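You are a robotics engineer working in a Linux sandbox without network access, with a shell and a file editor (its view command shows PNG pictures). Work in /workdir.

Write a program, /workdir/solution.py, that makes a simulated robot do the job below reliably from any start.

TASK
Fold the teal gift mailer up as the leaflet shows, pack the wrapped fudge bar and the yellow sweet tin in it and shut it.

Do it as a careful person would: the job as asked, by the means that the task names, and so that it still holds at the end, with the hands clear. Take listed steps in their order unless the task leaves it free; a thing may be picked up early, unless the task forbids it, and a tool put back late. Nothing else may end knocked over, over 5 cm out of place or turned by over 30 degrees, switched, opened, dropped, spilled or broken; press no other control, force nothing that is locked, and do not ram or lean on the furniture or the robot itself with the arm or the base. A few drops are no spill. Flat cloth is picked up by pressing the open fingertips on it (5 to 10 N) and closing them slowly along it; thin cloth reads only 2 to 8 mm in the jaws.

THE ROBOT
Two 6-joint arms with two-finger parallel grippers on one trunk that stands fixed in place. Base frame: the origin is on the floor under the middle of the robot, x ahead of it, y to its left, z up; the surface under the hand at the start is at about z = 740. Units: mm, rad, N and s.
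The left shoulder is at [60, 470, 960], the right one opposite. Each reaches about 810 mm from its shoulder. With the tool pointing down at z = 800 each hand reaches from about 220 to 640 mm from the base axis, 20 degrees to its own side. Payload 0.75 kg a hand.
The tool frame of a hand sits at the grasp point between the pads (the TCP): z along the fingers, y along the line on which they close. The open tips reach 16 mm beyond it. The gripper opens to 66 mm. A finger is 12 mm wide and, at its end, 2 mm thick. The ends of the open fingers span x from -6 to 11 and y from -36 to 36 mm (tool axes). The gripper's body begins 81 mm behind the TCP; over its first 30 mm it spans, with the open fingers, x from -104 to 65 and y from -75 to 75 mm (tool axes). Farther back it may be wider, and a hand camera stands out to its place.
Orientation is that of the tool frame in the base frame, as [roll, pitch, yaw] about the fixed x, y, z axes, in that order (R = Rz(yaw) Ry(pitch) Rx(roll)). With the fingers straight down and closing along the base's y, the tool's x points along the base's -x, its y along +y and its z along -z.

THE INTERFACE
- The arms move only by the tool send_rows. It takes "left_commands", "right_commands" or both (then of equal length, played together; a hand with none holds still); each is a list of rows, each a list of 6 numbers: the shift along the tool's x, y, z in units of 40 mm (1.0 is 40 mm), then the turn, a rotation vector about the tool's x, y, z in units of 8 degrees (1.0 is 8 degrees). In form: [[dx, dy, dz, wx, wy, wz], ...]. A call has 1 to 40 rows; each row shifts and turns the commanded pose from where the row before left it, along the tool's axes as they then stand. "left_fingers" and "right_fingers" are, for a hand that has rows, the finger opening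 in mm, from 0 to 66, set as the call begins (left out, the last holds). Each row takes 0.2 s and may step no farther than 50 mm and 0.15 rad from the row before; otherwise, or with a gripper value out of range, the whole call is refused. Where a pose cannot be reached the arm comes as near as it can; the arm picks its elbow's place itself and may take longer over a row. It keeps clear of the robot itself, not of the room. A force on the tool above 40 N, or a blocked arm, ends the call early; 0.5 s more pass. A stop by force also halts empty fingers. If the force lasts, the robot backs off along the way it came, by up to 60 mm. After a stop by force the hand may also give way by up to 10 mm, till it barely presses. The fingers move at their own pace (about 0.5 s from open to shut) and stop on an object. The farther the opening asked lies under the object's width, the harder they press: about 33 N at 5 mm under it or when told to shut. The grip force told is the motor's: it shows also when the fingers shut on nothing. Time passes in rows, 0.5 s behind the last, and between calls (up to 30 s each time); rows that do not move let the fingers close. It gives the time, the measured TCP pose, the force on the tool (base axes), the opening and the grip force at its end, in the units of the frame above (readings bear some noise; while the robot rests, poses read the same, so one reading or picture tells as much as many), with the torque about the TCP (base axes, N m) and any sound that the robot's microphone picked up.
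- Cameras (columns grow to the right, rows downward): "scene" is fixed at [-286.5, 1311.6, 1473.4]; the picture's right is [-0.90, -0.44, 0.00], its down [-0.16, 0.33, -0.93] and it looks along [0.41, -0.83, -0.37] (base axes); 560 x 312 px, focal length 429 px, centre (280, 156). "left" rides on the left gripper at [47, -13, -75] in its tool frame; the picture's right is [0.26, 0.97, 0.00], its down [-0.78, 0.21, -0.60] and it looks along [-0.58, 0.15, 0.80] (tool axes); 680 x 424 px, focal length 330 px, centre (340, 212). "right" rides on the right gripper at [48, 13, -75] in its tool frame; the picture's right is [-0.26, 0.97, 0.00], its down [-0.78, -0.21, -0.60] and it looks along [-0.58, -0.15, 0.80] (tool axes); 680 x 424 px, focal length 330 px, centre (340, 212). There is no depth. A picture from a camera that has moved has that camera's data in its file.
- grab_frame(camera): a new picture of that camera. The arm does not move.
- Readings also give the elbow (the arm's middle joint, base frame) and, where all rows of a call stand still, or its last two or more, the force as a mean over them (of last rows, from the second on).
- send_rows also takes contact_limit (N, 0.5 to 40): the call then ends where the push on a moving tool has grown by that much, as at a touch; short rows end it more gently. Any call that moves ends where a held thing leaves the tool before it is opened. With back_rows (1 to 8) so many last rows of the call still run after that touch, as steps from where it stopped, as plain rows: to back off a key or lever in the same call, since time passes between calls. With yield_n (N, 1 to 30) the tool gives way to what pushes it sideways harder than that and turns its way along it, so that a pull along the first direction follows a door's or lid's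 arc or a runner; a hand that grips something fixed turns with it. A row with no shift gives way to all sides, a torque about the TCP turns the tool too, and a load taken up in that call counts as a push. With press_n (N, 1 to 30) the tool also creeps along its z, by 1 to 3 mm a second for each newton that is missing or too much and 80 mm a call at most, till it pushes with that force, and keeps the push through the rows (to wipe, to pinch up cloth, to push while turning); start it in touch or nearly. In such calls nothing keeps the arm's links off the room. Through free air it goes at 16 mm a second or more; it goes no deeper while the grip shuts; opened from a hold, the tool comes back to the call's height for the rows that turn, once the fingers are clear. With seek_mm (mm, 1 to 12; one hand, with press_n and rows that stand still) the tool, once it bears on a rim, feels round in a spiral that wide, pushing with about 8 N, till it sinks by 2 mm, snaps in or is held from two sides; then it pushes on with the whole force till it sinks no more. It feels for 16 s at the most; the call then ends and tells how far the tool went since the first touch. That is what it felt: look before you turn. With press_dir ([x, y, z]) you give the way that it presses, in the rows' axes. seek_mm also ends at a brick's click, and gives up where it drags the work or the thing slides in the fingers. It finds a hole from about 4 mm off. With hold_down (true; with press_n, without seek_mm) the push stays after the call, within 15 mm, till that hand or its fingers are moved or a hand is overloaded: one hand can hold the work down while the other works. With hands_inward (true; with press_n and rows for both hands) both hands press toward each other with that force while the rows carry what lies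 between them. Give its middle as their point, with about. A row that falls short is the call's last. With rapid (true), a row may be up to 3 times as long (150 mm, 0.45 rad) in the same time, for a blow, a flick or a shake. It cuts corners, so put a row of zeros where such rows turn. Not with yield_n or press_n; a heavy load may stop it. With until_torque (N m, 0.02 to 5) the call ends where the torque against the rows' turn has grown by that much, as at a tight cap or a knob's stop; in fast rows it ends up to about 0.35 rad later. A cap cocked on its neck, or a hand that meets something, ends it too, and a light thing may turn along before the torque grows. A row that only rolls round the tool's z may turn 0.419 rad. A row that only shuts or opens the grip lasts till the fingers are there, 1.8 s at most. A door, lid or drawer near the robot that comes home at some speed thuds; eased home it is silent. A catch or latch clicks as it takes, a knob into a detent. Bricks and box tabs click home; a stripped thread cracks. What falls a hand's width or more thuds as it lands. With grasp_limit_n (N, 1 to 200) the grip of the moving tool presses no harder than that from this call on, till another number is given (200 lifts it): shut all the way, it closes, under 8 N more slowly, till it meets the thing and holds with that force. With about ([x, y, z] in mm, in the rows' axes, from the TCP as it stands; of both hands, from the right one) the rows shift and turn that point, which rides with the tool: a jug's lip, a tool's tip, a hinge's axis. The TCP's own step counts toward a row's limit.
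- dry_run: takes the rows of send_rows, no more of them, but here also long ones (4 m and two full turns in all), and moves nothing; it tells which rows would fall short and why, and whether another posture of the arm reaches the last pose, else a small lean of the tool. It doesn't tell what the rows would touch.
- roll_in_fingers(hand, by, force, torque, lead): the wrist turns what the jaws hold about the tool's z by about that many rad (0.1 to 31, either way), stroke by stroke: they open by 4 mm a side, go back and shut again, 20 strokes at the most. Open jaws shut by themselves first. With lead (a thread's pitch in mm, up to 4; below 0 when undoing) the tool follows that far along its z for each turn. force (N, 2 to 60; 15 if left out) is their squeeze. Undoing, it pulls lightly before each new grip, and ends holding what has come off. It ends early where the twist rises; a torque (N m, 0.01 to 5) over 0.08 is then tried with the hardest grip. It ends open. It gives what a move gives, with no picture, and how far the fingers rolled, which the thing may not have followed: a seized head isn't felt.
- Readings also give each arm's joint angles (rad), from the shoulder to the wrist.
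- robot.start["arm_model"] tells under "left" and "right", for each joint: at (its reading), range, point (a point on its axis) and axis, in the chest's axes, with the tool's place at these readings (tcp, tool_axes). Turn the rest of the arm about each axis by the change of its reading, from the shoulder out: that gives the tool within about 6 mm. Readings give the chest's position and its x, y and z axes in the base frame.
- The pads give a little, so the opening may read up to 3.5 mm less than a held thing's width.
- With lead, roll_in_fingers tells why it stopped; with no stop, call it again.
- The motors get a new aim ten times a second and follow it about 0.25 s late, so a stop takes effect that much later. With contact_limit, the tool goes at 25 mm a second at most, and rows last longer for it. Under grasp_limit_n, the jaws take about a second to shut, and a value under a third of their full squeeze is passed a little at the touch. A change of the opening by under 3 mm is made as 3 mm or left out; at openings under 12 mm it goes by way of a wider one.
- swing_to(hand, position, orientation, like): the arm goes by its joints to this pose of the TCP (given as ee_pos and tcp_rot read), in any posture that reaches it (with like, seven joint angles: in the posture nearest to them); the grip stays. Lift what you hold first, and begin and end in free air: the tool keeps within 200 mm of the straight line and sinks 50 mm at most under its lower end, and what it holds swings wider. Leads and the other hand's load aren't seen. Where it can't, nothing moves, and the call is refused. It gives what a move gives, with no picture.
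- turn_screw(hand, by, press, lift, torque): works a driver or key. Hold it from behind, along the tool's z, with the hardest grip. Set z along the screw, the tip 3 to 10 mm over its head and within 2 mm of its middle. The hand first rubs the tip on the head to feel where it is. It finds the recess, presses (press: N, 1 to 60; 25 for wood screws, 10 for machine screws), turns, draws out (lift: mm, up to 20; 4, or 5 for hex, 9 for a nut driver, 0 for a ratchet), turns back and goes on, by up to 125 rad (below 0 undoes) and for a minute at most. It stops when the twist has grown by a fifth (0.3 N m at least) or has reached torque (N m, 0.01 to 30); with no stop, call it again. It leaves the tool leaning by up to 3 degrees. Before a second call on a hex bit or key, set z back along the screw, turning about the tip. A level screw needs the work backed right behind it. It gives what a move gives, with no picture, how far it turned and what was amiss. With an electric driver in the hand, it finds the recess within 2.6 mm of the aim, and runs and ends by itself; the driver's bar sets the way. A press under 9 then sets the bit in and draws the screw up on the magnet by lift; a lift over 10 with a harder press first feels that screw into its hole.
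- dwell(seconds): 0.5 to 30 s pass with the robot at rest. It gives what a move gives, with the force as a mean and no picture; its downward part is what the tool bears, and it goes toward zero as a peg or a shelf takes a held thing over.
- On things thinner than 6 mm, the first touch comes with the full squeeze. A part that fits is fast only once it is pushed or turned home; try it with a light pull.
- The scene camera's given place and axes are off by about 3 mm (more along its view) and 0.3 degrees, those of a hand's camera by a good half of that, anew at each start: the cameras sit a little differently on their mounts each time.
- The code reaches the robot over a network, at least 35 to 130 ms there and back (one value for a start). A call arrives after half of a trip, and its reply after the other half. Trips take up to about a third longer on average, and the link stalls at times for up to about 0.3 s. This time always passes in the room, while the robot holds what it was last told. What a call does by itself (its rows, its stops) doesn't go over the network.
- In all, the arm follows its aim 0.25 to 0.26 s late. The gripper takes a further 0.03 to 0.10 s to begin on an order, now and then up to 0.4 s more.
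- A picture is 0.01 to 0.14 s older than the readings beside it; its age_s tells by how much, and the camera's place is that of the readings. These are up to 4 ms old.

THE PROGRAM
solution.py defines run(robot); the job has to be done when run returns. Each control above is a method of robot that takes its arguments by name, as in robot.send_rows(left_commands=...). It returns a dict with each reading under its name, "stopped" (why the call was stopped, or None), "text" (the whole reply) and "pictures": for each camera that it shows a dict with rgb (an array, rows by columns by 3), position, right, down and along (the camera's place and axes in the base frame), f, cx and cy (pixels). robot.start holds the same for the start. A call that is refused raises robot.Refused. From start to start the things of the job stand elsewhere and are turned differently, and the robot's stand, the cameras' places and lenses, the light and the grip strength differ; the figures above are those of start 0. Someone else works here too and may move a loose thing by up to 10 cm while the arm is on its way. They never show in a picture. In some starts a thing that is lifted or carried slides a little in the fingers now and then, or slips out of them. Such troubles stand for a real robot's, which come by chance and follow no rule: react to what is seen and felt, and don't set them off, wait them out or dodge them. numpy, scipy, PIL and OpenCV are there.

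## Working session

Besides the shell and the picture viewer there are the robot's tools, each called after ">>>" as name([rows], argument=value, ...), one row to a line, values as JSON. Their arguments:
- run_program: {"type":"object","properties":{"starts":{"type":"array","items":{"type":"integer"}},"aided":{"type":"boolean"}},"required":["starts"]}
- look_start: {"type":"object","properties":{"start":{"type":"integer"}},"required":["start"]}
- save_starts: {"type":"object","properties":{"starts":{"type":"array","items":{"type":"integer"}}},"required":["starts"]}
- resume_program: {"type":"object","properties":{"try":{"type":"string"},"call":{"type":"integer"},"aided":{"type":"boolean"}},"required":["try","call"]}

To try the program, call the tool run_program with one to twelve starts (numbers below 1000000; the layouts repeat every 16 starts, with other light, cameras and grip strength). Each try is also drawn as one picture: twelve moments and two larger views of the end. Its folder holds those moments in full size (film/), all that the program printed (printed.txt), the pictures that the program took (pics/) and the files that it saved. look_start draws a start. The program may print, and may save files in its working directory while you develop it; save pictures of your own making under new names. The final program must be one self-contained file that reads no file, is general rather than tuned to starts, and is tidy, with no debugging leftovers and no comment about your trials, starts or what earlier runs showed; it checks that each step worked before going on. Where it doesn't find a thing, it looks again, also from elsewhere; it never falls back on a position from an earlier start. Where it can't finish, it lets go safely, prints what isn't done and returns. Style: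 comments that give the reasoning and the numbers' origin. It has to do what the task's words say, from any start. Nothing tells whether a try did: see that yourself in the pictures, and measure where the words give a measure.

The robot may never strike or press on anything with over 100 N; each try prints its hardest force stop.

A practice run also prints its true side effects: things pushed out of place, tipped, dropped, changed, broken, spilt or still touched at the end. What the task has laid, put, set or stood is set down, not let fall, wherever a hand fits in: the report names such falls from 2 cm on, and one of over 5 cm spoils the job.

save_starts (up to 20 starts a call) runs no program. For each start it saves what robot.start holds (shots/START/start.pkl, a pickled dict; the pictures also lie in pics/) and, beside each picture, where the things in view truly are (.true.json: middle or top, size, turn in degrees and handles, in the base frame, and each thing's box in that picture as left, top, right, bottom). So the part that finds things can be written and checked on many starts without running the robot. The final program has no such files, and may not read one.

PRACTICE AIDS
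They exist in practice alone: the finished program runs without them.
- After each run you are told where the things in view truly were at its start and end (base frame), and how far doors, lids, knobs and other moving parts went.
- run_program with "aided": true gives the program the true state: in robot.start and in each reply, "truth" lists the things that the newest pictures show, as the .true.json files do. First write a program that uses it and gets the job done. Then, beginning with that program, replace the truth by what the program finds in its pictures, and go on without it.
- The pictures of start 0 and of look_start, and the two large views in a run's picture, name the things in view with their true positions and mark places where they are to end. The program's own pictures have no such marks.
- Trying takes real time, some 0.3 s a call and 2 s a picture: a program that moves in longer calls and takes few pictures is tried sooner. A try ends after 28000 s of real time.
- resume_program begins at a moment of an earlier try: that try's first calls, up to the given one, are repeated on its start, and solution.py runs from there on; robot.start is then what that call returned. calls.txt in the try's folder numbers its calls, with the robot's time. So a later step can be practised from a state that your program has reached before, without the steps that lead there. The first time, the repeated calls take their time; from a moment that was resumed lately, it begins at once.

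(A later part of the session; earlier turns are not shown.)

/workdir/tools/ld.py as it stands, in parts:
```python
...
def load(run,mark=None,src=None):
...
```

```bash
cd /workdir && cat > tools/locks.py <<'E'
import sys,glob,re
for d in sorted(sum((glob.glob('/workdir/runs/%s*'%a) for a in sys.argv[1:]),[])):
    A={}; out=[]; n=0; side=None; mx={}
    for l in open(d+'/log.txt',errors='ignore'):
        if l.startswith('== locking'): side=l.split()[3][0]; n=0; out.append('\n %s %s:'%(d[-11:],side))
        elif l.startswith('=='): side=None
        p=l.split('|')
        if len(p)>1 and ' seen ' not in l:
            for k,v in re.findall(r'(\w+) (-?\d+)',p[1]): A[k]=int(v)
        if side and 'click' in l: out.append('CLICK')
        if side and ' (42, 46' in l: out.append('BW%d FE%d BE%d T%d'%(A['BW'],A[side+'FE'],A[side+'BE'],A[side+'T']))
        if side and ' (71, 36' in l: out.append('T%d I%d'%(A[side+'T'],A[side+'I']))
        if side and 'pinched' in l:
            n+=1
            if n==1: out.append(p[0].split('pinched')[1].strip()+' BW%d FW%d'%(A['BW'],A['FW']))
            if n<5: out.append('%d'%A[side+'T'])
        if side and 'tilted' in l and n<5: out.append('>%d'%A[side+'T'])
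    print(*out,end='')
print()
E
python3 tools/locks.py 060 061 062 | grep -v "^$"
```

```text
 060_start13 r: BW81 FE90 BE93 T74 T86 I77 8.3 r[ -2 -85  38] e[0 0 0] BW82 FW89 75 CLICK >84 
 060_start13 l: BW88 FE90 BE90 T99 T99 I60 15.6 l[-1 82 40] e[ 1 -3  2] BW88 FW90 93 CLICK >94 93 >94 93 >94 93 >94
 060_start15 r: BW82 FE90 BE90 T73 T88 I76 8.1 r[ -2 -84  37] e[ 0  1 -1] BW84 FW88 69 CLICK >81 
 060_start15 l: BW88 FE90 BE90 T100 T98 I63 8.4 l[ 0 86 36] e[ 2  1 -2] BW88 FW89 70 CLICK >82
 /060_start3 r: BW82 FE90 BE90 T70 T82 I83 8.3 r[ -2 -85  39] e[0 0 1] BW83 FW89 69 CLICK >80 
 /060_start3 l: BW88 FE90 BE90 T98 T95 I67 16.7 l[-3 82 35] e[-1 -3 -3] BW88 FW89 90 CLICK >81
 /060_start5 r: BW83 FE90 BE90 T77 T91 I72 8.1 r[ -2 -84  40] e[0 1 2] BW84 FW91 70 CLICK >81 
 /060_start5 l: BW88 FE90 BE90 T100 T98 I62 8.4 l[ 2 88 40] e[4 3 2] BW88 FW87 72 CLICK >92
 /061_start0 r: BW77 FE90 BE98 T68 T53 I108 8.6 r[ -3 -85  37] e[-1  0 -1] BW78 FW89 54 >59 59 >63 59 >67 60 >68 
 /061_start0 r: 
 /061_start0 r: 
 /061_start0 r:
 /061_start1 r: BW79 FE90 BE96 T74 T65 I96 8.2 r[ -5 -86  39] e[-2 -1  1] BW81 FW87 65 >69 69 >75 67 >79 74 CLICK >80 
 /061_start1 l: BW88 FE90 BE90 T98 T100 I60 16.9 l[-2 82 36] e[ 0 -3 -2] BW88 FW88 93 CLICK >81
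 061_start10 r: BW80 FE90 BE94 T72 T77 I87 8.2 r[ -1 -85  37] e[ 1  0 -1] BW82 FW89 68 >72 69 >75 73 CLICK >80 
 061_start10 l: BW88 FE90 BE90 T98 T100 I59 16.5 l[-2 82 38] e[ 0 -3  0] BW88 FW89 95 CLICK >80
 061_start12 r: BW79 FE90 BE98 T74 T66 I97 8.2 r[ -1 -85  36] e[ 1  0 -2] BW80 FW91 63 >63 63 >63 63 >63 63 >63 
 061_start12 r: 
 061_start12 r: 
 061_start12 r:
 061_start14 r: BW80 FE90 BE94 T70 T72 I94 8.0 r[ -2 -84  38] e[0 1 0] BW80 FW90 69 >71 67 >70 67 >71 69 >73 CLICK 
 061_start14 l: BW88 FE90 BE90 T99 T99 I62 8.4 l[ 1 86 38] e[3 1 0] BW88 FW90 79 CLICK >83
 /061_start2 r: BW80 FE90 BE94 T72 T75 I88 8.4 r[ -3 -83  39] e[-1  2  1] BW82 FW90 75 CLICK >82 
 /061_start2 l: BW88 FE90 BE90 T99 T99 I58 16.4 l[ 2 81 39] e[ 4 -4  1] BW88 FW88 96 CLICK >94
 /061_start4 r: BW80 FE90 BE94 T72 T70 I95 8.2 r[ -3 -85  36] e[-1  0 -2] BW81 FW91 70 >71 63 >69 62 >70 62 >70 
 /061_start4 r: 
 /061_start4 r: 
 /061_start4 r:
 /061_start6 r: BW78 FE90 BE98 T73 T61 I100 8.0 r[ -1 -85  41] e[1 0 3] BW80 FW89 61 >62 62 >64 61 >65 60 >67 
 /061_start6 r: 
 /061_start6 r: 
 /061_start6 r:
 /061_start8 r: BW82 FE90 BE90 T71 T75 I88 8.4 r[ -2 -85  38] e[0 0 0] BW82 FW88 72 CLICK >80 
 /061_start8 l: BW88 FE90 BE90 T99 T89 I76 8.4 l[ 0 86 36] e[ 2  1 -1] BW88 FW88 70 CLICK >80
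 /061_start9 r: BW79 FE90 BE94 T70 T68 I95 8.2 r[ -3 -84  35] e[-1  1 -3] BW80 FW90 68 >68 64 >66 63 >65 63 >64 
 /061_start9 r: 
 /061_start9 r: 
 /061_start9 r:
 /062_start0 r: BW82 FE90 BE90 T80 T92 I70 8.2 r[ -4 -83  39] e[-2  2  1] BW84 FW86 69 CLICK >90 
 /062_start0 l: BW88 FE90 BE90 T99 T95 I67 16.6 l[-2 83 37] e[ 0 -2 -1] BW88 FW89 91 CLICK >88
 062_start11 r: BW81 FE90 BE90 T75 T87 I76 8.2 r[ -2 -85  38] e[0 0 0] BW83 FW87 69 CLICK >81 
 062_start11 l: BW88 FE90 BE90 T98 T100 I60 16.5 l[-1 83 36] e[ 1 -2 -2] BW88 FW90 93 CLICK >82
 062_start12 r: BW81 FE90 BE90 T69 T79 I85 8.4 r[  0 -85  37] e[ 2  0 -1] BW83 FW89 69 CLICK >80 
 062_start12 l: BW88 FE90 BE90 T99 T99 I62 18.4 l[-2 81 34] e[ 0 -4 -4] BW88 FW88 94 CLICK >80
 062_start19 r: BW83 FE90 BE90 T88 T96 I66 8.4 r[ -2 -83  38] e[0 2 0] BW85 FW88 75 CLICK >94 
 062_start19 l: BW88 FE90 BE90 T97 T100 I61 16.6 l[-1 82 38] e[ 1 -3  0] BW88 FW89 95 CLICK >89
 062_start21 r: BW79 FE90 BE94 T71 T72 I93 8.2 r[ -3 -81  36] e[-1  4 -2] BW80 FW88 69 >70 67 >69 69 >72 65 >67 
 062_start21 r: BW84 FE89 BE88 T45 T58 I105 8.2 r[  0 -83  39] e[2 2 1] BW84 FW87 63 >65 65 >67 65 >67 65 >67 
 062_start21 r: BW87 FE88 BE88 T47 T58 I106 7.9 r[ -1 -83  37] e[ 1  2 -1] BW87 FW87 63 >65 67 >69 71 >73 65 >68 
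 062_start21 r: BW88 FE89 BE89 T48 T59 I106 7.9 r[ -2 -83  34] e[ 0  2 -4] BW87 FW87 62 >65 65 >68 66 >68 66 >68
 062_start26 r: BW83 FE90 BE90 T89 T95 I67 17.6 r[ -2 -80  37] e[ 0  5 -1] BW84 FW90 92 CLICK >82 
 062_start26 l: BW88 FE90 BE90 T98 T100 I61 17.4 l[-2 82 36] e[ 0 -3 -2] BW88 FW89 94 CLICK >84
 062_start29 r: BW83 FE90 BE90 T87 T94 I68 8.2 r[ -3 -84  36] e[-1  1 -2] BW84 FW87 70 CLICK >81 
 062_start29 l: BW88 FE90 BE90 T98 T100 I60 15.9 l[ 1 83 38] e[ 3 -2  0] BW88 FW88 93 CLICK >80
 /062_start4 r: BW83 FE90 BE90 T89 T96 I66 8.4 r[ -1 -87  38] e[ 1 -2  0] BW85 FW88 72 CLICK >82 
 /062_start4 l: BW88 FE90 BE90 T99 T98 I63 8.4 l[ 0 87 36] e[ 2  2 -2] BW88 FW89 72 CLICK >82
 /062_start6 r: BW81 FE90 BE90 T73 T90 I73 8.3 r[ -2 -86  37] e[ 0 -1 -1] BW84 FW88 70 CLICK >82 
 /062_start6 l: BW88 FE90 BE90 T99 T99 I58 15.0 l[ 0 82 42] e[ 2 -3  4] BW88 FW89 92 CLICK >82
 /062_start7 r: BW84 FE90 BE90 T90 T96 I65 8.6 r[ -3 -84  36] e[-1  1 -2] BW85 FW88 69 CLICK >81 
 /062_start7 l: BW88 FE90 BE90 T99 T99 I62 15.8 l[-1 81 39] e[ 1 -4  1] BW88 FW89 94 CLICK >83
 /062_start8 r: BW81 FE90 BE90 T67 T79 I86 8.4 r[  0 -84  39] e[2 1 1] BW83 FW88 71 CLICK >80 
 /062_start8 l: BW88 FE90 BE90 T97 T100 I59 15.6 l[-2 82 41] e[ 0 -3  3] BW88 FW89 93 CLICK >80
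 /062_start9 r: BW84 FE90 BE90 T89 T96 I66 8.3 r[ -2 -85  38] e[0 0 0] BW85 FW86 68 CLICK >81 
 /062_start9 l: BW88 FE90 BE90 T99 T99 I61 18.0 l[ 0 81 36] e[ 2 -4 -2] BW88 FW89 95 CLICK >81
```

```bash
cd /workdir && grep -a -B7 -A6 "TROUBLE" runs/062_start21/log.txt | cut -c1-200; for d in runs/062* runs/061_start{1,2,8}; do echo $d; sed -n '/== folding the wings/,/mark folding the wings/p' $d/log.txt | grep -a " r\[" | sed -n 2,6p | cut -c1-100 | awk -F'|' '{printf "%s|%s|%s ;", substr($1,5), $2,$3}' | tr -s ' '; echo; done; cat > /tmp/a.py <<'E'
import pickle,numpy as np
np.set_printoptions(suppress=True,linewidth=200,precision=1)
log,_=pickle.load(open('/workdir/runs/062_start0/log.pkl','rb'))
for n,name,r in log:
    if 450<=n<=462 and 'left_ee_pos' in r:
        c=r['cmd']['left']; print(n,name,np.array(r['left_ee_pos']),c[0]-r['left_ee_pos'],c[4]*1000,np.array(r['left_ft_force']),(c[2]-np.array(r['left_joint angles'])[[0,1,3,4,5,6]])*1000,c[2],r['left_opening'])
E
python3 /tmp/a.py
```

```text
gauge [-4.2 -2.4  0. ] 0.8
mark 0 32
35 spot fudge [358. 160.] -10 [4.2 0. ] -1
35 spot tin [485. 177.] 44 [5.7 0.7] 0
37 spot tin [485. 176.] 44 [ 5.5 -0.6] 0
37 spot fudge [185. 137.] 79 [-168.5  -23.1] 89
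    38 left hand out of reach, approached as far as the arm can: row 17 (row 17: the arm would meet the robot's body; short by 7.0 mm and 0.07 rad)
TROUBLE the left hand fell short
46 spot fudge [358. 160.] -9 [4.2 0.6] 0
48 spot tin [487. 176.] 45 [ 7.2 -0.8] 1
48 spot fudge [359. 158.] -10 [ 5.3 -1.7] 0
52 picked fudge 36.0 |  | 304,-176,8
58 spot fudge [295. 323.] 0 [ 7.3 -1.1] 0
60 spot tin [485. 173.] 45 [ 5.2 -3.3] 1
runs/062_start0
30 r[ 71 -115 121] e[10 -4 0] | rW 19 | 383,87,-5 tilt 2 ;60 r[ 60 -103 119] e[14 -6 -1] | rW 42 | 382,89,-5 tilt 2 ;95 r[ 51 -77 118] e[ 9 -4 -1] | rW 94 | 383,90,-5 tilt 2 ;125 r[ 55 -58 119] e[ 6 -3 -1] | rW 131 | 383,90,-5 tilt 2 ;pinched 5.0 r[ 51 -53 119] e[ 2 -1 -1] | rW 172 | 387,89,-3 tilt 2 ;
runs/062_start11
30 r[ 70 -115 122] e[ 9 -5 1] | rW 20 | 374,80,-6 tilt 2 ;60 r[ 59 -103 122] e[12 -6 2] | rW 41 | 373,81,-7 tilt 1 ;95 r[ 51 -78 120] e[ 9 -5 1] | rW 92 | 374,82,-7 tilt 1 ;125 r[ 52 -57 119] e[ 4 -3 -1] | rW 131 | 374,82,-6 tilt 1 ;pinched 5.1 r[ 50 -52 118] e[ 1 0 -2] | rW 172 | 378,81,-4 tilt 1 ;
runs/062_start12
30 r[ 69 -115 123] e[ 8 -4 2] | rW 20 | 368,89,-6 ;60 r[ 62 -106 120] e[ 15 -10 0] | rW 27 | 366,91,-8 ;95 r[ 61 -86 117] e[ 19 -13 -2] | rW 35 | 364,99,-13 ;125 r[ 73 -72 117] e[ 25 -18 -3] | rW 22 | 369,105,-12 ;pinched 0.0 r[ 67 -66 115] e[ 18 -14 -5] | rW 31 | 383,100,-2 ;
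runs/062_start19
30 r[ 70 -115 119] e[ 8 -5 -1] | rW 20 | 368,92,-7 tilt 2 ;60 r[ 59 -103 119] e[11 -7 -1] | rW 45 | 368,94,-7 tilt 2 ;95 r[ 50 -79 118] e[ 8 -5 -2] | rW 94 | 369,95,-7 tilt 2 ;125 r[ 54 -59 117] e[ 4 -4 -3] | rW 132 | 369,95,-7 tilt 2 ;pinched 5.5 r[ 50 -53 117] e[ 0 -1 -3] | rW 172 | 372,94,-5 tilt 2 ;
runs/062_start21

runs/062_start26
30 r[ 70 -116 121] e[ 9 -6 1] | rW 15 | 376,82,-8 tilt 2 ;60 r[ 64 -105 121] e[17 -8 1] | rW 26 | 375,84,-9 tilt 2 ;95 r[ 55 -82 119] e[13 -9 -1] | rW 75 | 376,88,-10 tilt 2 ;125 r[ 54 -60 119] e[ 5 -6 -1] | rW 129 | 377,88,-9 tilt 2 ;pinched 5.0 r[ 50 -54 119] e[ 1 -2 -1] | rW 172 | 382,84,-5 tilt 2 ;
runs/062_start29
30 r[ 70 -114 120] e[ 8 -4 -1] | rW 19 | 367,83,-6 tilt 2 ;60 r[ 60 -103 119] e[13 -7 -1] | rW 37 | 366,85,-7 tilt 2 ;95 r[ 52 -79 118] e[10 -5 -2] | rW 92 | 366,85,-7 tilt 2 ;125 r[ 55 -58 117] e[ 5 -3 -3] | rW 132 | 368,86,-6 tilt 2 ;pinched 5.1 r[ 50 -52 117] e[ 0 -1 -4] | rW 172 | 371,84,-4 tilt 2 ;
runs/062_start4
30 r[ 71 -115 121] e[10 -5 0] | rW 19 | 383,89,-5 tilt 2 ;60 r[ 60 -104 120] e[13 -8 0] | rW 40 | 382,90,-5 tilt 2 ;95 r[ 53 -80 118] e[11 -6 -2] | rW 92 | 383,91,-5 tilt 1 ;125 r[ 52 -58 117] e[ 3 -3 -3] | rW 131 | 383,91,-5 tilt 1 ;pinched 5.5 r[ 49 -52 117] e[-1 -1 -3] | rW 172 | 386,89,-3 tilt 2 ;
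runs/062_start6
30 r[ 69 -115 119] e[ 8 -4 -1] | rW 22 | 375,84,-5 tilt 1 ;60 r[ 57 -102 119] e[ 9 -6 -1] | rW 49 | 374,85,-6 tilt 1 ;95 r[ 49 -77 118] e[ 7 -4 -2] | rW 96 | 374,86,-6 ;125 r[ 52 -56 117] e[ 2 -1 -3] | rW 129 | 375,86,-5 ;pinched 5.1 r[ 52 -51 117] e[ 2 0 -3] | rW 172 | 379,85,-4 tilt 1 ;
runs/062_start7
30 r[ 73 -115 121] e[10 -5 0] | rW 17 | 370,85,-6 tilt 1 ;60 r[ 65 -104 119] e[16 -8 -1] | rW 27 | 368,87,-7 tilt 1 ;95 r[ 60 -83 118] e[ 17 -10 -2] | rW 73 | 369,91,-8 ;125 r[ 56 -59 118] e[ 6 -5 -2] | rW 128 | 373,90,-6 tilt 1 ;pinched 5.1 r[ 52 -52 118] e[ 2 -1 -2] | rW 172 | 376,87,-4 tilt 1 ;
runs/062_start8
30 r[ 68 -115 121] e[ 8 -4 0] | rW 20 | 372,91,-7 tilt 2 ;60 r[ 58 -102 120] e[12 -6 0] | rW 44 | 372,92,-7 tilt 2 ;95 r[ 51 -80 118] e[ 9 -7 -2] | rW 91 | 373,93,-7 tilt 2 ;125 r[ 51 -58 118] e[ 3 -3 -2] | rW 129 | 374,93,-7 tilt 2 ;pinched 4.9 r[ 50 -54 118] e[ 1 -2 -2] | rW 172 | 377,91,-4 tilt 2 ;
runs/062_start9
30 r[ 69 -116 120] e[10 -5 -1] | rW 19 | 380,81,-4 tilt 2 ;60 r[ 58 -104 119] e[13 -8 0] | rW 38 | 379,83,-5 tilt 2 ;95 r[ 50 -81 117] e[10 -7 -2] | rW 90 | 379,83,-5 tilt 1 ;125 r[ 49 -59 116] e[ 2 -5 -4] | rW 128 | 379,83,-4 tilt 1 ;pinched 5.1 r[ 48 -54 116] e[ 0 -2 -4] | rW 172 | 383,81,-2 tilt 2 ;
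runs/061_start1
30 r[ 70 -115 122] e[10 -4 1] | rW 20 | 372,86,-7 tilt 2 ;60 r[ 60 -104 121] e[13 -8 1] | rW 35 | 370,87,-9 tilt 2 ;95 r[ 52 -79 119] e[10 -6 -1] | rW 91 | 371,89,-8 tilt 2 ;125 r[ 52 -58 119] e[ 4 -3 -1] | rW 130 | 372,88,-8 tilt 2 ;pinched 5.3 r[ 50 -53 119] e[ 1 -1 -1] | rW 172 | 376,86,-5 tilt 2 ;
runs/061_start2
30 r[ 71 -115 120] e[ 9 -5 0] | rW 18 | 383,86,-6 tilt 1 ;60 r[ 59 -103 119] e[12 -6 -1] | rW 40 | 382,88,-7 tilt 1 ;95 r[ 51 -80 118] e[ 9 -6 -2] | rW 90 | 383,88,-7 tilt 1 ;125 r[ 55 -59 117] e[ 6 -4 -2] | rW 133 | 383,88,-7 tilt 1 ;pinched 5.3 r[ 50 -52 117] e[ 0 -1 -3] | rW 172 | 388,87,-4 tilt 1 ;
runs/061_start8
30 r[ 73 -115 122] e[12 -5 2] | rW 17 | 378,90,-7 ;60 r[ 64 -104 120] e[17 -8 1] | LID 2 rW 31 | 377,92,-8 ;95 r[ 54 -81 117] e[13 -8 -2] | rW 86 | 378,93,-8 ;125 r[ 53 -58 116] e[ 5 -3 -4] | rW 129 | 380,93,-7 ;pinched 5.3 r[ 50 -52 116] e[ 1 -1 -4] | rW 172 | 383,90,-5 tilt 1 ;
450 send_rows [212.7  66.9 982.7] [ 1.5 -8.2 -0.8] [ 1.6 25.  -2.8 -3.5  1.6 10.6] [-2.2  9.5 -1.5] [ -8.4   5.6 -12.4  15.9   5.6 -19.1] [ 1.3  0.2  1.6 -0.2  1.3  1.3] 65.8
452 send_rows [428.9 256.5 959.2] [ 4.4 -0.4  6.6] [  1.6  27.9 -10.4   2.8   1.8   3.9] [ 0.   0.2 -5.2] [  6.7 -21.9   9.9 -11.  -20.1   3.7] [0.1 0.4 2.  1.5 1.4 0.5] 49.8
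453 send_rows [426.8 159.5 945.6] [ 2.6 -1.5 -2.8] [  1.6  13.9 -10.4  -5.2 -12.    3.9] [-7.5  3.4  2.7] [-3.9 -0.1 16.2 -2.5  1.8 -1.5] [0.3 0.4 2.  1.7 1.2 0.5] 49.8
454 send_rows [428.2 159.6 947. ] [ 0.1  3.1 -0.8] [  1.6  13.9  -7.   -4.9 -12.    2.3] [ 3.5 -2.2 -1.6] [-1.9 -0.2 18.3 -7.5  0.8 -1.5] [0.3 0.4 2.  1.7 1.2 0.5] 49.8
455 send_rows [434.1 158.2 951.9] [ 0.1 -2.7  0.7] [  1.6  13.9 -10.4  -5.2 -12.    3.9] [-6.   1.8  0.3] [ 0.7  0.3 18.6 -3.7  1.8 -1.8] [0.3 0.4 2.  1.7 1.2 0.5] 49.8
456 send_rows [434.6 158.2 952.8] [-0.4 -2.7 -0.2] [  1.6  13.9 -10.4  -5.2 -12.    3.9] [ 0.3  0.1 -0.7] [ 0.7  0.3 22.6 -3.7  1.8 -1.8] [0.3 0.4 2.  1.7 1.2 0.5] 63.8
457 send_rows [ 312.7    7.5 1051.3] [-1.7 -2.9 -3. ] [  1.6  13.9 -10.4  -5.2 -12.    3.9] [-2.   4.1 -1.1] [-2.1 -0.9 29.7 10.4  4.5  0.4] [1.  0.7 0.6 0.2 1.8 1.6] 63.8
459 send_rows [430.7 256.9 964. ] [-1.5  0.6 -5.4] [ 1.6 13.9 -6.7 -2.  -8.6  5. ] [1.7 0.7 3.1] [  3.9  -4.8  17.3 -10.   -4.   -0.3] [0.  0.4 2.  1.5 1.4 0.5] 49.8
460 send_rows [421.2 164.  941.5] [ 2.5 -3.7 -3.1] [ 1.6 13.9  6.4 -3.8 -9.4  5. ] [-7.   3.5  3.3] [ 1.4  1.5 -7.5 -4.9 -2.9 -0.9] [0.3 0.4 2.  1.7 1.2 0.5] 49.8
461 send_rows [422.2 163.9 941.7] [ 2.  -4.3 -3.4] [  2.9  14.8   2.   -3.8 -12.1   3.8] [-7.5  4.4  3. ] [ 1.4  1.5 -3.5 -1.9 -0.9 -0.9] [0.3 0.4 2.  1.7 1.2 0.5] 1.8
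462 send_rows [404.1 164.4 928.6] [-3.7 -1.6 -7.9] [  2.9  14.8   2.   -3.8 -12.1   3.8] [1.5 1.2 3.9] [  0.3   1.6   7.6   1.1   1.4 -22.1] [ 0.3  0.4  2.1  1.9  1.2 -0.4] 1.9
```

```bash
cd /workdir && wc -l src/* && cat build.py && cat m.sh && cat exp/all.py && cat src/a_base.py src/b_motion.py
```

```text
   150 src/a_base.py
   236 src/b_motion.py
   220 src/c_blank.py
   105 src/d_survey.py
   151 src/dev.py
    74 src/e_model.py
   145 src/f_route.py
   241 src/g_sight.py
   134 src/h_things.py
   346 src/k_work.py
   161 src/l_close.py
   163 src/m_job.py
  2126 total
#!/usr/bin/env python3
"""build.py exp.py [run mark]: solution.py = library + harness + experiment"""
import sys,glob,pickle,base64
src=''.join(open(f).read() for f in sorted(glob.glob('/workdir/src/[a-z]_*.py')))
state=''
if len(sys.argv)>2:
    d=glob.glob('/workdir/runs/'+sys.argv[2]+'*')[0]
    st=pickle.load(open(d+'/states.pkl','rb'))[sys.argv[3]]; state=base64.b64encode(pickle.dumps(st)).decode(); print('resume',d.split('/')[-1],st['n'])
open('/workdir/solution.py','w').write(src+open('/workdir/src/dev.py').read()+'STATE=%r\n'%state+open(sys.argv[1]).read())
compile(open('/workdir/solution.py').read(),'s','exec')
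#!/bin/bash
cd /workdir; ./build.py "$@" && python3 tools/mock.py ${ST:-13} 2>&1 | grep -a -o '!!.*\|.*Err.*\|.*Fail.*\|mock.*\|  File.*' | cut -c1-250 | awk '{k=$0; sub(/call [0-9]+/,"",k); if(k!=p) print; p=k}' | tail -30
def experiment(rig, first=0):
    job(rig, first)
    dwell(rig, 10); say(rig, 'end'); print('done', {k: round(v) for k, v in angles(rig.robot.truth).items()})
import re

import cv2
import numpy as np
from scipy import ndimage as ndi
from scipy.linalg import block_diag
from scipy.optimize import least_squares
from scipy.spatial.transform import Rotation

TABLE = 740.0                        # height of the work top, from the task sheet
UP = np.array([0.0, 0.0, 1.0])
DOWN = np.diag([-1.0, 1.0, -1.0])    # fingers straight down, closing along the base's y
TIP = np.array([3.3, 0.0, 16.0])     # middle of the two fingertip edges in the tool frame
JOINTS = [0, 1, 3, 4, 5, 6]          # the third of the seven readings is a dummy


class Failed(Exception):
    """A step that could not be brought to its end."""


def vec(*a):
    return np.array(a, float)


def unit(v):
    return np.asarray(v, float) / np.linalg.norm(v)


def rot(w):
    """Rotation matrix of a rotation vector."""
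    t = np.sqrt(w[0] * w[0] + w[1] * w[1] + w[2] * w[2])
    if t < 1e-12:
        return np.eye(3)
    x, y, z = w[0] / t, w[1] / t, w[2] / t
    k = np.array([[0, -z, y], [z, 0, -x], [-y, x, 0]])
    return np.eye(3) + np.sin(t) * k + (1 - np.cos(t)) * k @ k


def rotvec(m):
    return Rotation.from_matrix(m).as_rotvec()


def rx(deg):
    return rot((np.radians(deg), 0, 0))


def ry(deg):
    return rot((0, np.radians(deg), 0))


def rz(deg):
    return rot((0, 0, np.radians(deg)))


def sind(deg):
    return np.sin(np.radians(deg))


def cosd(deg):
    return np.cos(np.radians(deg))


class Pose:
    """A rigid frame: origin p and axes R (columns)."""

    def __init__(self, p, R):
        self.p, self.R = np.array(p, float), np.array(R, float)

    def __matmul__(self, other):
        if isinstance(other, Pose):
            return Pose(self.R @ other.p + self.p, self.R @ other.R)
        return np.asarray(other, float) @ self.R.T + self.p

    def inv(self):
        return Pose(-self.R.T @ self.p, self.R.T)

    def moved(self, d):
        return Pose(self.p + d, self.R)

    def toward(self, other, u):
        return Pose(self.p + (other.p - self.p) * u, self.R @ rot(rotvec(self.R.T @ other.R) * u))

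    def gap(self, other):
        """Distance in mm and angle in rad to another pose."""
        return np.linalg.norm(other.p - self.p), np.linalg.norm(rotvec(self.R.T @ other.R))

    def yaw(self):
        return np.degrees(np.arctan2(self.R[1, 0], self.R[0, 0]))


def flat(x, y, yaw):
    """A frame that lies on the work top."""
    return Pose((x, y, TABLE), rz(yaw))


def backed(pose, distance):
    """A tool pose drawn back along its fingers."""
    return pose.moved(-pose.R[:, 2] * distance)


class Chain:
    """Kinematics of one arm, from robot.start["arm_model"]."""

    def __init__(self, start, name):
        m = start["arm_model"][name]
        chest = Pose(start["chest position"], np.array(start["chest axes"]).T)
        self.at = np.array(m["at"])[JOINTS]
        self.range = np.array(m["range"])[JOINTS]
        self.point = chest @ np.array(m["point"])[JOINTS]
        self.axis = np.array([unit(chest.R @ a) for a in np.array(m["axis"])[JOINTS]])
        axes = Rotation.from_matrix(np.array(m["tool_axes"]).T).as_matrix()
        self.tool = chest @ Pose(m["tcp"], axes)

    def links(self, q):
        """Tool pose, and a point on and the direction of each joint's axis."""
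        R, t, points, axes = np.eye(3), np.zeros(3), [], []
        for point, axis, turn in zip(self.point, self.axis, q - self.at):
            points.append(R @ point + t)
            axes.append(R @ axis)
            step = rot(axis * turn)
            t = R @ (point - step @ point) + t
            R = R @ step
        return Pose(t, R) @ self.tool, np.array(points), np.array(axes)

    def fk(self, q):
        return self.links(q)[0]

    def ik(self, goal, q):
        """Joint angles nearest to q for a tool pose, and what is left of the error (mm)."""
        q = np.array(q, float)
        for _ in range(40):
            tool, points, axes = self.links(q)
            err = np.r_[goal.p - tool.p, 200 * rotvec(goal.R @ tool.R.T)]
            if np.linalg.norm(err) < 0.05:
                break
            jac = np.vstack([np.cross(axes, tool.p - points).T, 200 * axes.T])
            step = np.linalg.solve(jac.T @ jac + 25 * np.eye(6), jac.T @ err)
            q = np.clip(q + step * min(1, 0.3 / np.abs(step).max()), *self.range.T)
        return q, np.linalg.norm(err)

    def gravity(self, q):
        """Rough gravity torque at each joint (N m); link masses typical of such an arm."""
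        tool, pts, axes = self.links(q)
        mass = vec(0.8, 0.35, 0.4, 0.2, 0.7)
        middle = np.vstack([(pts[1:5] + pts[2:6]) / 2, tool @ (-8, 0, -95)])
        out = np.zeros(6)
        for j in range(1, 6):
            lever = (mass[j - 1:, None] * (middle[j - 1:] - pts[j])).sum(0) / 1000
            out[j] = np.cross(lever, -9.81 * UP) @ axes[j]
        return out


# ---------------------------------------------------------------- moving the arms

STIFFNESS = vec(90, 265, 240, 40, 95, 20)     # N m/rad of each joint: reported torque over its lag


class Hand:
    """One arm: its calibration, its commanded pose and its soft joints.

    All poses outside this class are true poses of the fingertips' middle (TIP).
    """

    def __init__(self, start, name):
        self.name, self.side = name, 1 if name == "left" else -1
        self.chain = Chain(start, name)
        self.zero = np.zeros(6)              # true joint angle minus its reading
        self.shift = np.zeros(3)             # error of the arm's foot
        # the joints' range less a margin, and off the stretched elbow and the straight wrist
        self.easy = np.maximum(self.chain.range[:, 0] + 0.1, vec(-9, -9, 0.6, -9, 0.35, -9)), self.chain.range[:, 1] - 0.1
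        self.q = self.chain.at.copy()
        self.read(start)
        self.command = self.reading
        pic = start["pictures"][name]
        self.lens = dict(f=pic["f"], cx=pic["cx"], cy=pic["cy"], size=pic["rgb"].shape[:2])
        self.mount0 = self.reading.inv() @ camera_pose(pic)
        self.mount = self.mount0             # camera in the tool frame
        # A joint rests short of its command by sag + friction, both growing with its
        # load (rad, and rad per N m); starting values, refined in learn().
        self.sag, self.sag_load = np.zeros(6), vec(0, -2.3, -3.0, -8.0, -4.0, 0) / 1000
        self.friction = vec(5.0, 3.0, 2.0, 3.0, 2.0, 5.0) / 1000
        self.friction_load = vec(0, 1.2, 1.4, 0, 0, 0) / 1000
        self.way = np.zeros(6)               # the side of its friction each joint stands on
        self.aim = self.q.copy()             # the joint readings last aimed at
        self.sent = []                       # command and aim after each row of the last call
        self.holds = None                    # its unloaded pose while it grips the mailer

    def read(self, reply):
        n = self.name
        self.reading = Pose(reply[n + "_ee_pos"], Rotation.from_euler("xyz", reply[n + "_tcp_rot"]).as_matrix())
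        self.q = self.chain.ik(self.reading, np.array(reply[n + "_joint angles"])[JOINTS])[0]
        self.opening, self.grip_force = reply[n + "_opening"], reply[n + "_grip_force"]
        self.force = np.array(reply[n + "_ft_force"])

    def tool(self, q=None):
        return self.chain.fk((self.q if q is None else q) + self.zero).moved(self.shift)

    def tip(self, q=None):
        tool = self.tool(q)
        return Pose(tool @ TIP, tool.R)

    def goal(self):
        return self.tip(self.aim)

    def camera(self, q=None):
        return self.tool(q) @ self.mount

    def joints_for(self, tip, near):
        q, err = self.chain.ik(Pose(tip @ -TIP - self.shift, tip.R), near + self.zero)
        return q - self.zero, err

    def solve(self, tip):
        """Joint readings for a pose, in the usual posture: elbow up, wrist bent downward."""
        wrist = tip @ (0, 0, -216) - self.chain.point[1]
        waist = -self.side * np.arctan2(wrist[1], wrist[0])
        seed = vec(waist, 0.4, 1.2, 0, 1.5, 0)
        start = self.chain.fk(seed)
        roll = (start.R.T @ tip.R)[:2, 0]
        seed[5] = np.arctan2(roll[1], roll[0]) * np.sign(start.R[:, 2] @ self.chain.links(seed)[2][5])
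        q, err = self.joints_for(tip, seed)
        if abs(q[5]) > 2.8:                  # at the end of the roll: the other way round
            q, err = min((q, err), self.joints_for(tip, q * (1, 1, 1, 1, 1, -1)), key=lambda found: found[1])
        return q, err

    def reaches(self, tip):
        q, err = self.solve(tip)
        return err < 0.5 and (self.easy[0] < q).all() and (q < self.easy[1]).all()

    def loaded(self, tip, force, point=None):
        """Where to send the fingertips so that, held up at tip, they push with this force (at a point)."""
        q = self.joints_for(tip, self.aim)[0]
        _, points, axes = self.chain.links(q + self.zero)
        return self.tip(q + np.cross(axes, (tip.p if point is None else point) - self.shift - points) @ force / 1000 / STIFFNESS)

    def lag(self, q):
        """How far each joint's command has to lead it: for its sag, and either way for its friction."""
        load = self.chain.gravity(q)
        return self.sag + self.sag_load * load, self.friction + self.friction_load * np.abs(load)

    def rows(self, path):
        """Rows that take the fingertips through a list of poses, leading each joint by its lag."""
        qs, q = [], self.aim
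        for pose in path:
            q, err = self.joints_for(pose, q)
            if err > 3:
                raise Failed("the %s hand cannot reach %s" % (self.name, np.round(pose.p)))
            qs.append(q)
        rows, last, self.sent = [], self.aim, []
        for q in qs:
            # the lead changes sides over 2 mrad of travel, so that a resting joint is not shaken
            self.way = np.clip(self.way + (q - last) / 0.001, -1, 1)
            last = q
            sag, friction = self.lag(q)
            target = self.chain.fk(q + sag + self.way * friction)
            step = self.command.inv() @ target
            turn = rotvec(step.R)
            scale = min(1, 48 / max(np.linalg.norm(step.p), 1e-6), 0.145 / max(np.linalg.norm(turn), 1e-6))
            rows.append([float(v) for v in np.r_[step.p / 40, turn / np.radians(8)] * scale])
            self.command = self.command @ Pose(step.p * scale, rot(turn * scale))
            self.sent.append((self.command, q))
        self.aim = last
        return rows

    def learn(self):
        """After a move through free air, the part of a joint's lag that friction cannot explain is sag."""
        if np.abs(self.aim - self.q).max() < 0.15 and np.linalg.norm(self.force) < 18:
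            friction = self.lag(self.q)[1]
            lead = self.way * friction + np.clip(self.aim - self.q, -0.02, 0.02)
            self.way = np.clip(lead / friction, -1, 1)
            self.sag += 0.7 * (lead - self.way * friction)

    def error(self):
        return self.tip().p - self.goal().p


def camera_pose(pic):
    axes = np.array([pic["right"], pic["down"], pic["along"]]).T
    return Pose(pic["position"], Rotation.from_matrix(axes).as_matrix())


def efforts(hand, keys):
    """Running length of a list of key poses, in mm; a radian of the tool or of a joint counts as 250."""
    q, out = hand.aim, [0.0]
    for a, b in zip(keys, keys[1:]):
        new = hand.joints_for(b, q)[0]
        shift, turn = a.gap(b)
        out.append(out[-1] + max(shift, 250 * turn, 250 * np.abs(new - q).max(), 1e-3))
        q = new
    return np.array(out)


def sample(keys, effort, count):
    """count poses along a list of key poses, evenly spaced in effort, without the first."""
    out = []
    for e in np.linspace(0, effort[-1], count + 1)[1:]:
        i = min(np.searchsorted(effort, e), len(keys) - 1)
        out.append(keys[i - 1].toward(keys[i], (e - effort[i - 1]) / (effort[i] - effort[i - 1])))
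    return out


class Rig:
    """Both arms and the cameras."""

    def __init__(self, robot):
        self.robot = robot
        self.left, self.right = Hand(robot.start, "left"), Hand(robot.start, "right")
        self.hands = (self.left, self.right)
        self.clicks = 0                      # heard so far
        self.box = None                      # the mailer, as last seen or folded
        self.things = {}                     # where the fudge bar and the tin were last seen

    def other(self, hand):
        return self.left if hand is self.right else self.right

    def take(self, reply):
        self.clicks += reply["text"].count("click")
        for hand in self.hands:
            hand.read(reply)
        return reply

    def move(self, paths, speed=150, fingers=None, free=False, rest=0, **options):
        """Take hands along their key poses ({hand: [pose, ...]}), together, at speed mm/s.

        With free, the hands touch nothing, so what they lag by is learned as sag.
        """
        keys = {h: [h.goal()] + ([p] if isinstance(p, Pose) else list(p)) for h, p in paths.items()}
        effort = {h: efforts(h, ks) for h, ks in keys.items()}
        count = int(np.ceil(max(e[-1] for e in effort.values()) / (0.2 * min(speed, 170))))
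        poses = {h: sample(ks, effort[h], count) + [ks[-1]] * rest for h, ks in keys.items()}
        left, slips = count + rest, 0
        while left > 0:
            args = {h.name + "_commands": h.rows(p[-left:][:40]) for h, p in poses.items()}
            args.update({h.name + "_fingers": float(w) for h, w in (fingers or {}).items()})
            reply = self.take(self.robot.send_rows(**args, **options))
            stop, short = reply["stopped"], re.search(r"(\w+) hand out of reach.*?row (\d+)", reply["text"])
            if short and not stop:
                # That row was the call's last, and the hand's command is where it got to.
                for hand in poses:
                    hand.command, hand.aim = hand.sent[int(short[2]) - 1]
                    if hand.name == short[1]:
                        hand.command, hand.aim = hand.chain.fk(hand.q + hand.lag(hand.q)[0]), hand.q.copy()
                raise Failed("the %s hand fell short" % short[1])
            if not stop:
                left -= 40
                continue
            # After any stop the robot takes the measured poses of both hands as their commands.
            for hand in self.hands:
                poses.setdefault(hand, [hand.goal()] * left)
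                hand.command, hand.aim, hand.way = hand.reading, hand.q.copy(), np.zeros(6)
            slips += 1
            if "left the tool" not in stop or slips > 3:      # card sliding out of half-shut jaws is no reason to halt
                raise Failed("the move was stopped by a force")
            left = max(left - int(re.search(r"\d+", stop).group()) + 1, 1)
        for hand in paths if free else ():
            hand.learn()

    def place(self, paths, speed=150, fingers=None, within=1.2):
        """Move through free air and end within so many mm of the goal."""
        sag = {h: h.sag.copy() for h in paths}
        self.move(paths, speed, fingers, free=True, rest=1)
        for _ in range(3):
            off = {h: np.linalg.norm(h.error()) for h in paths if np.linalg.norm(h.error()) > within}
            if not off:
                break
            goals = {h: h.goal() for h in off}
            for hand in off:
                hand.aim = hand.q.copy()
            self.move(goals, 40, free=True)
            # a hand that gets no nearer is not sagging: it is held up by something
            if any(np.linalg.norm(h.error()) > max(7, 0.7 * off[h]) for h in off):
                for hand in paths:
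                    hand.sag = sag[hand]
                raise Failed("a hand was held up on its way")

    def grip(self, fingers, rows=4, **options):
        self.move({h: h.goal() for h in fingers}, fingers=fingers, rest=rows - 1, **options)

    def dwell(self, seconds):
        self.take(self.robot.dwell(seconds=seconds))

    def look(self, hand):
        """A picture from a hand's camera, with the joint readings it was taken at."""
        pic = dict(self.robot.grab_frame(camera=hand.name)["pictures"][hand.name])
        reading = camera_pose(pic) @ hand.mount0.inv()
        pic.update(hand.lens, hand=hand, q=hand.chain.ik(reading, hand.q)[0], opening=hand.opening)
        return pic
```

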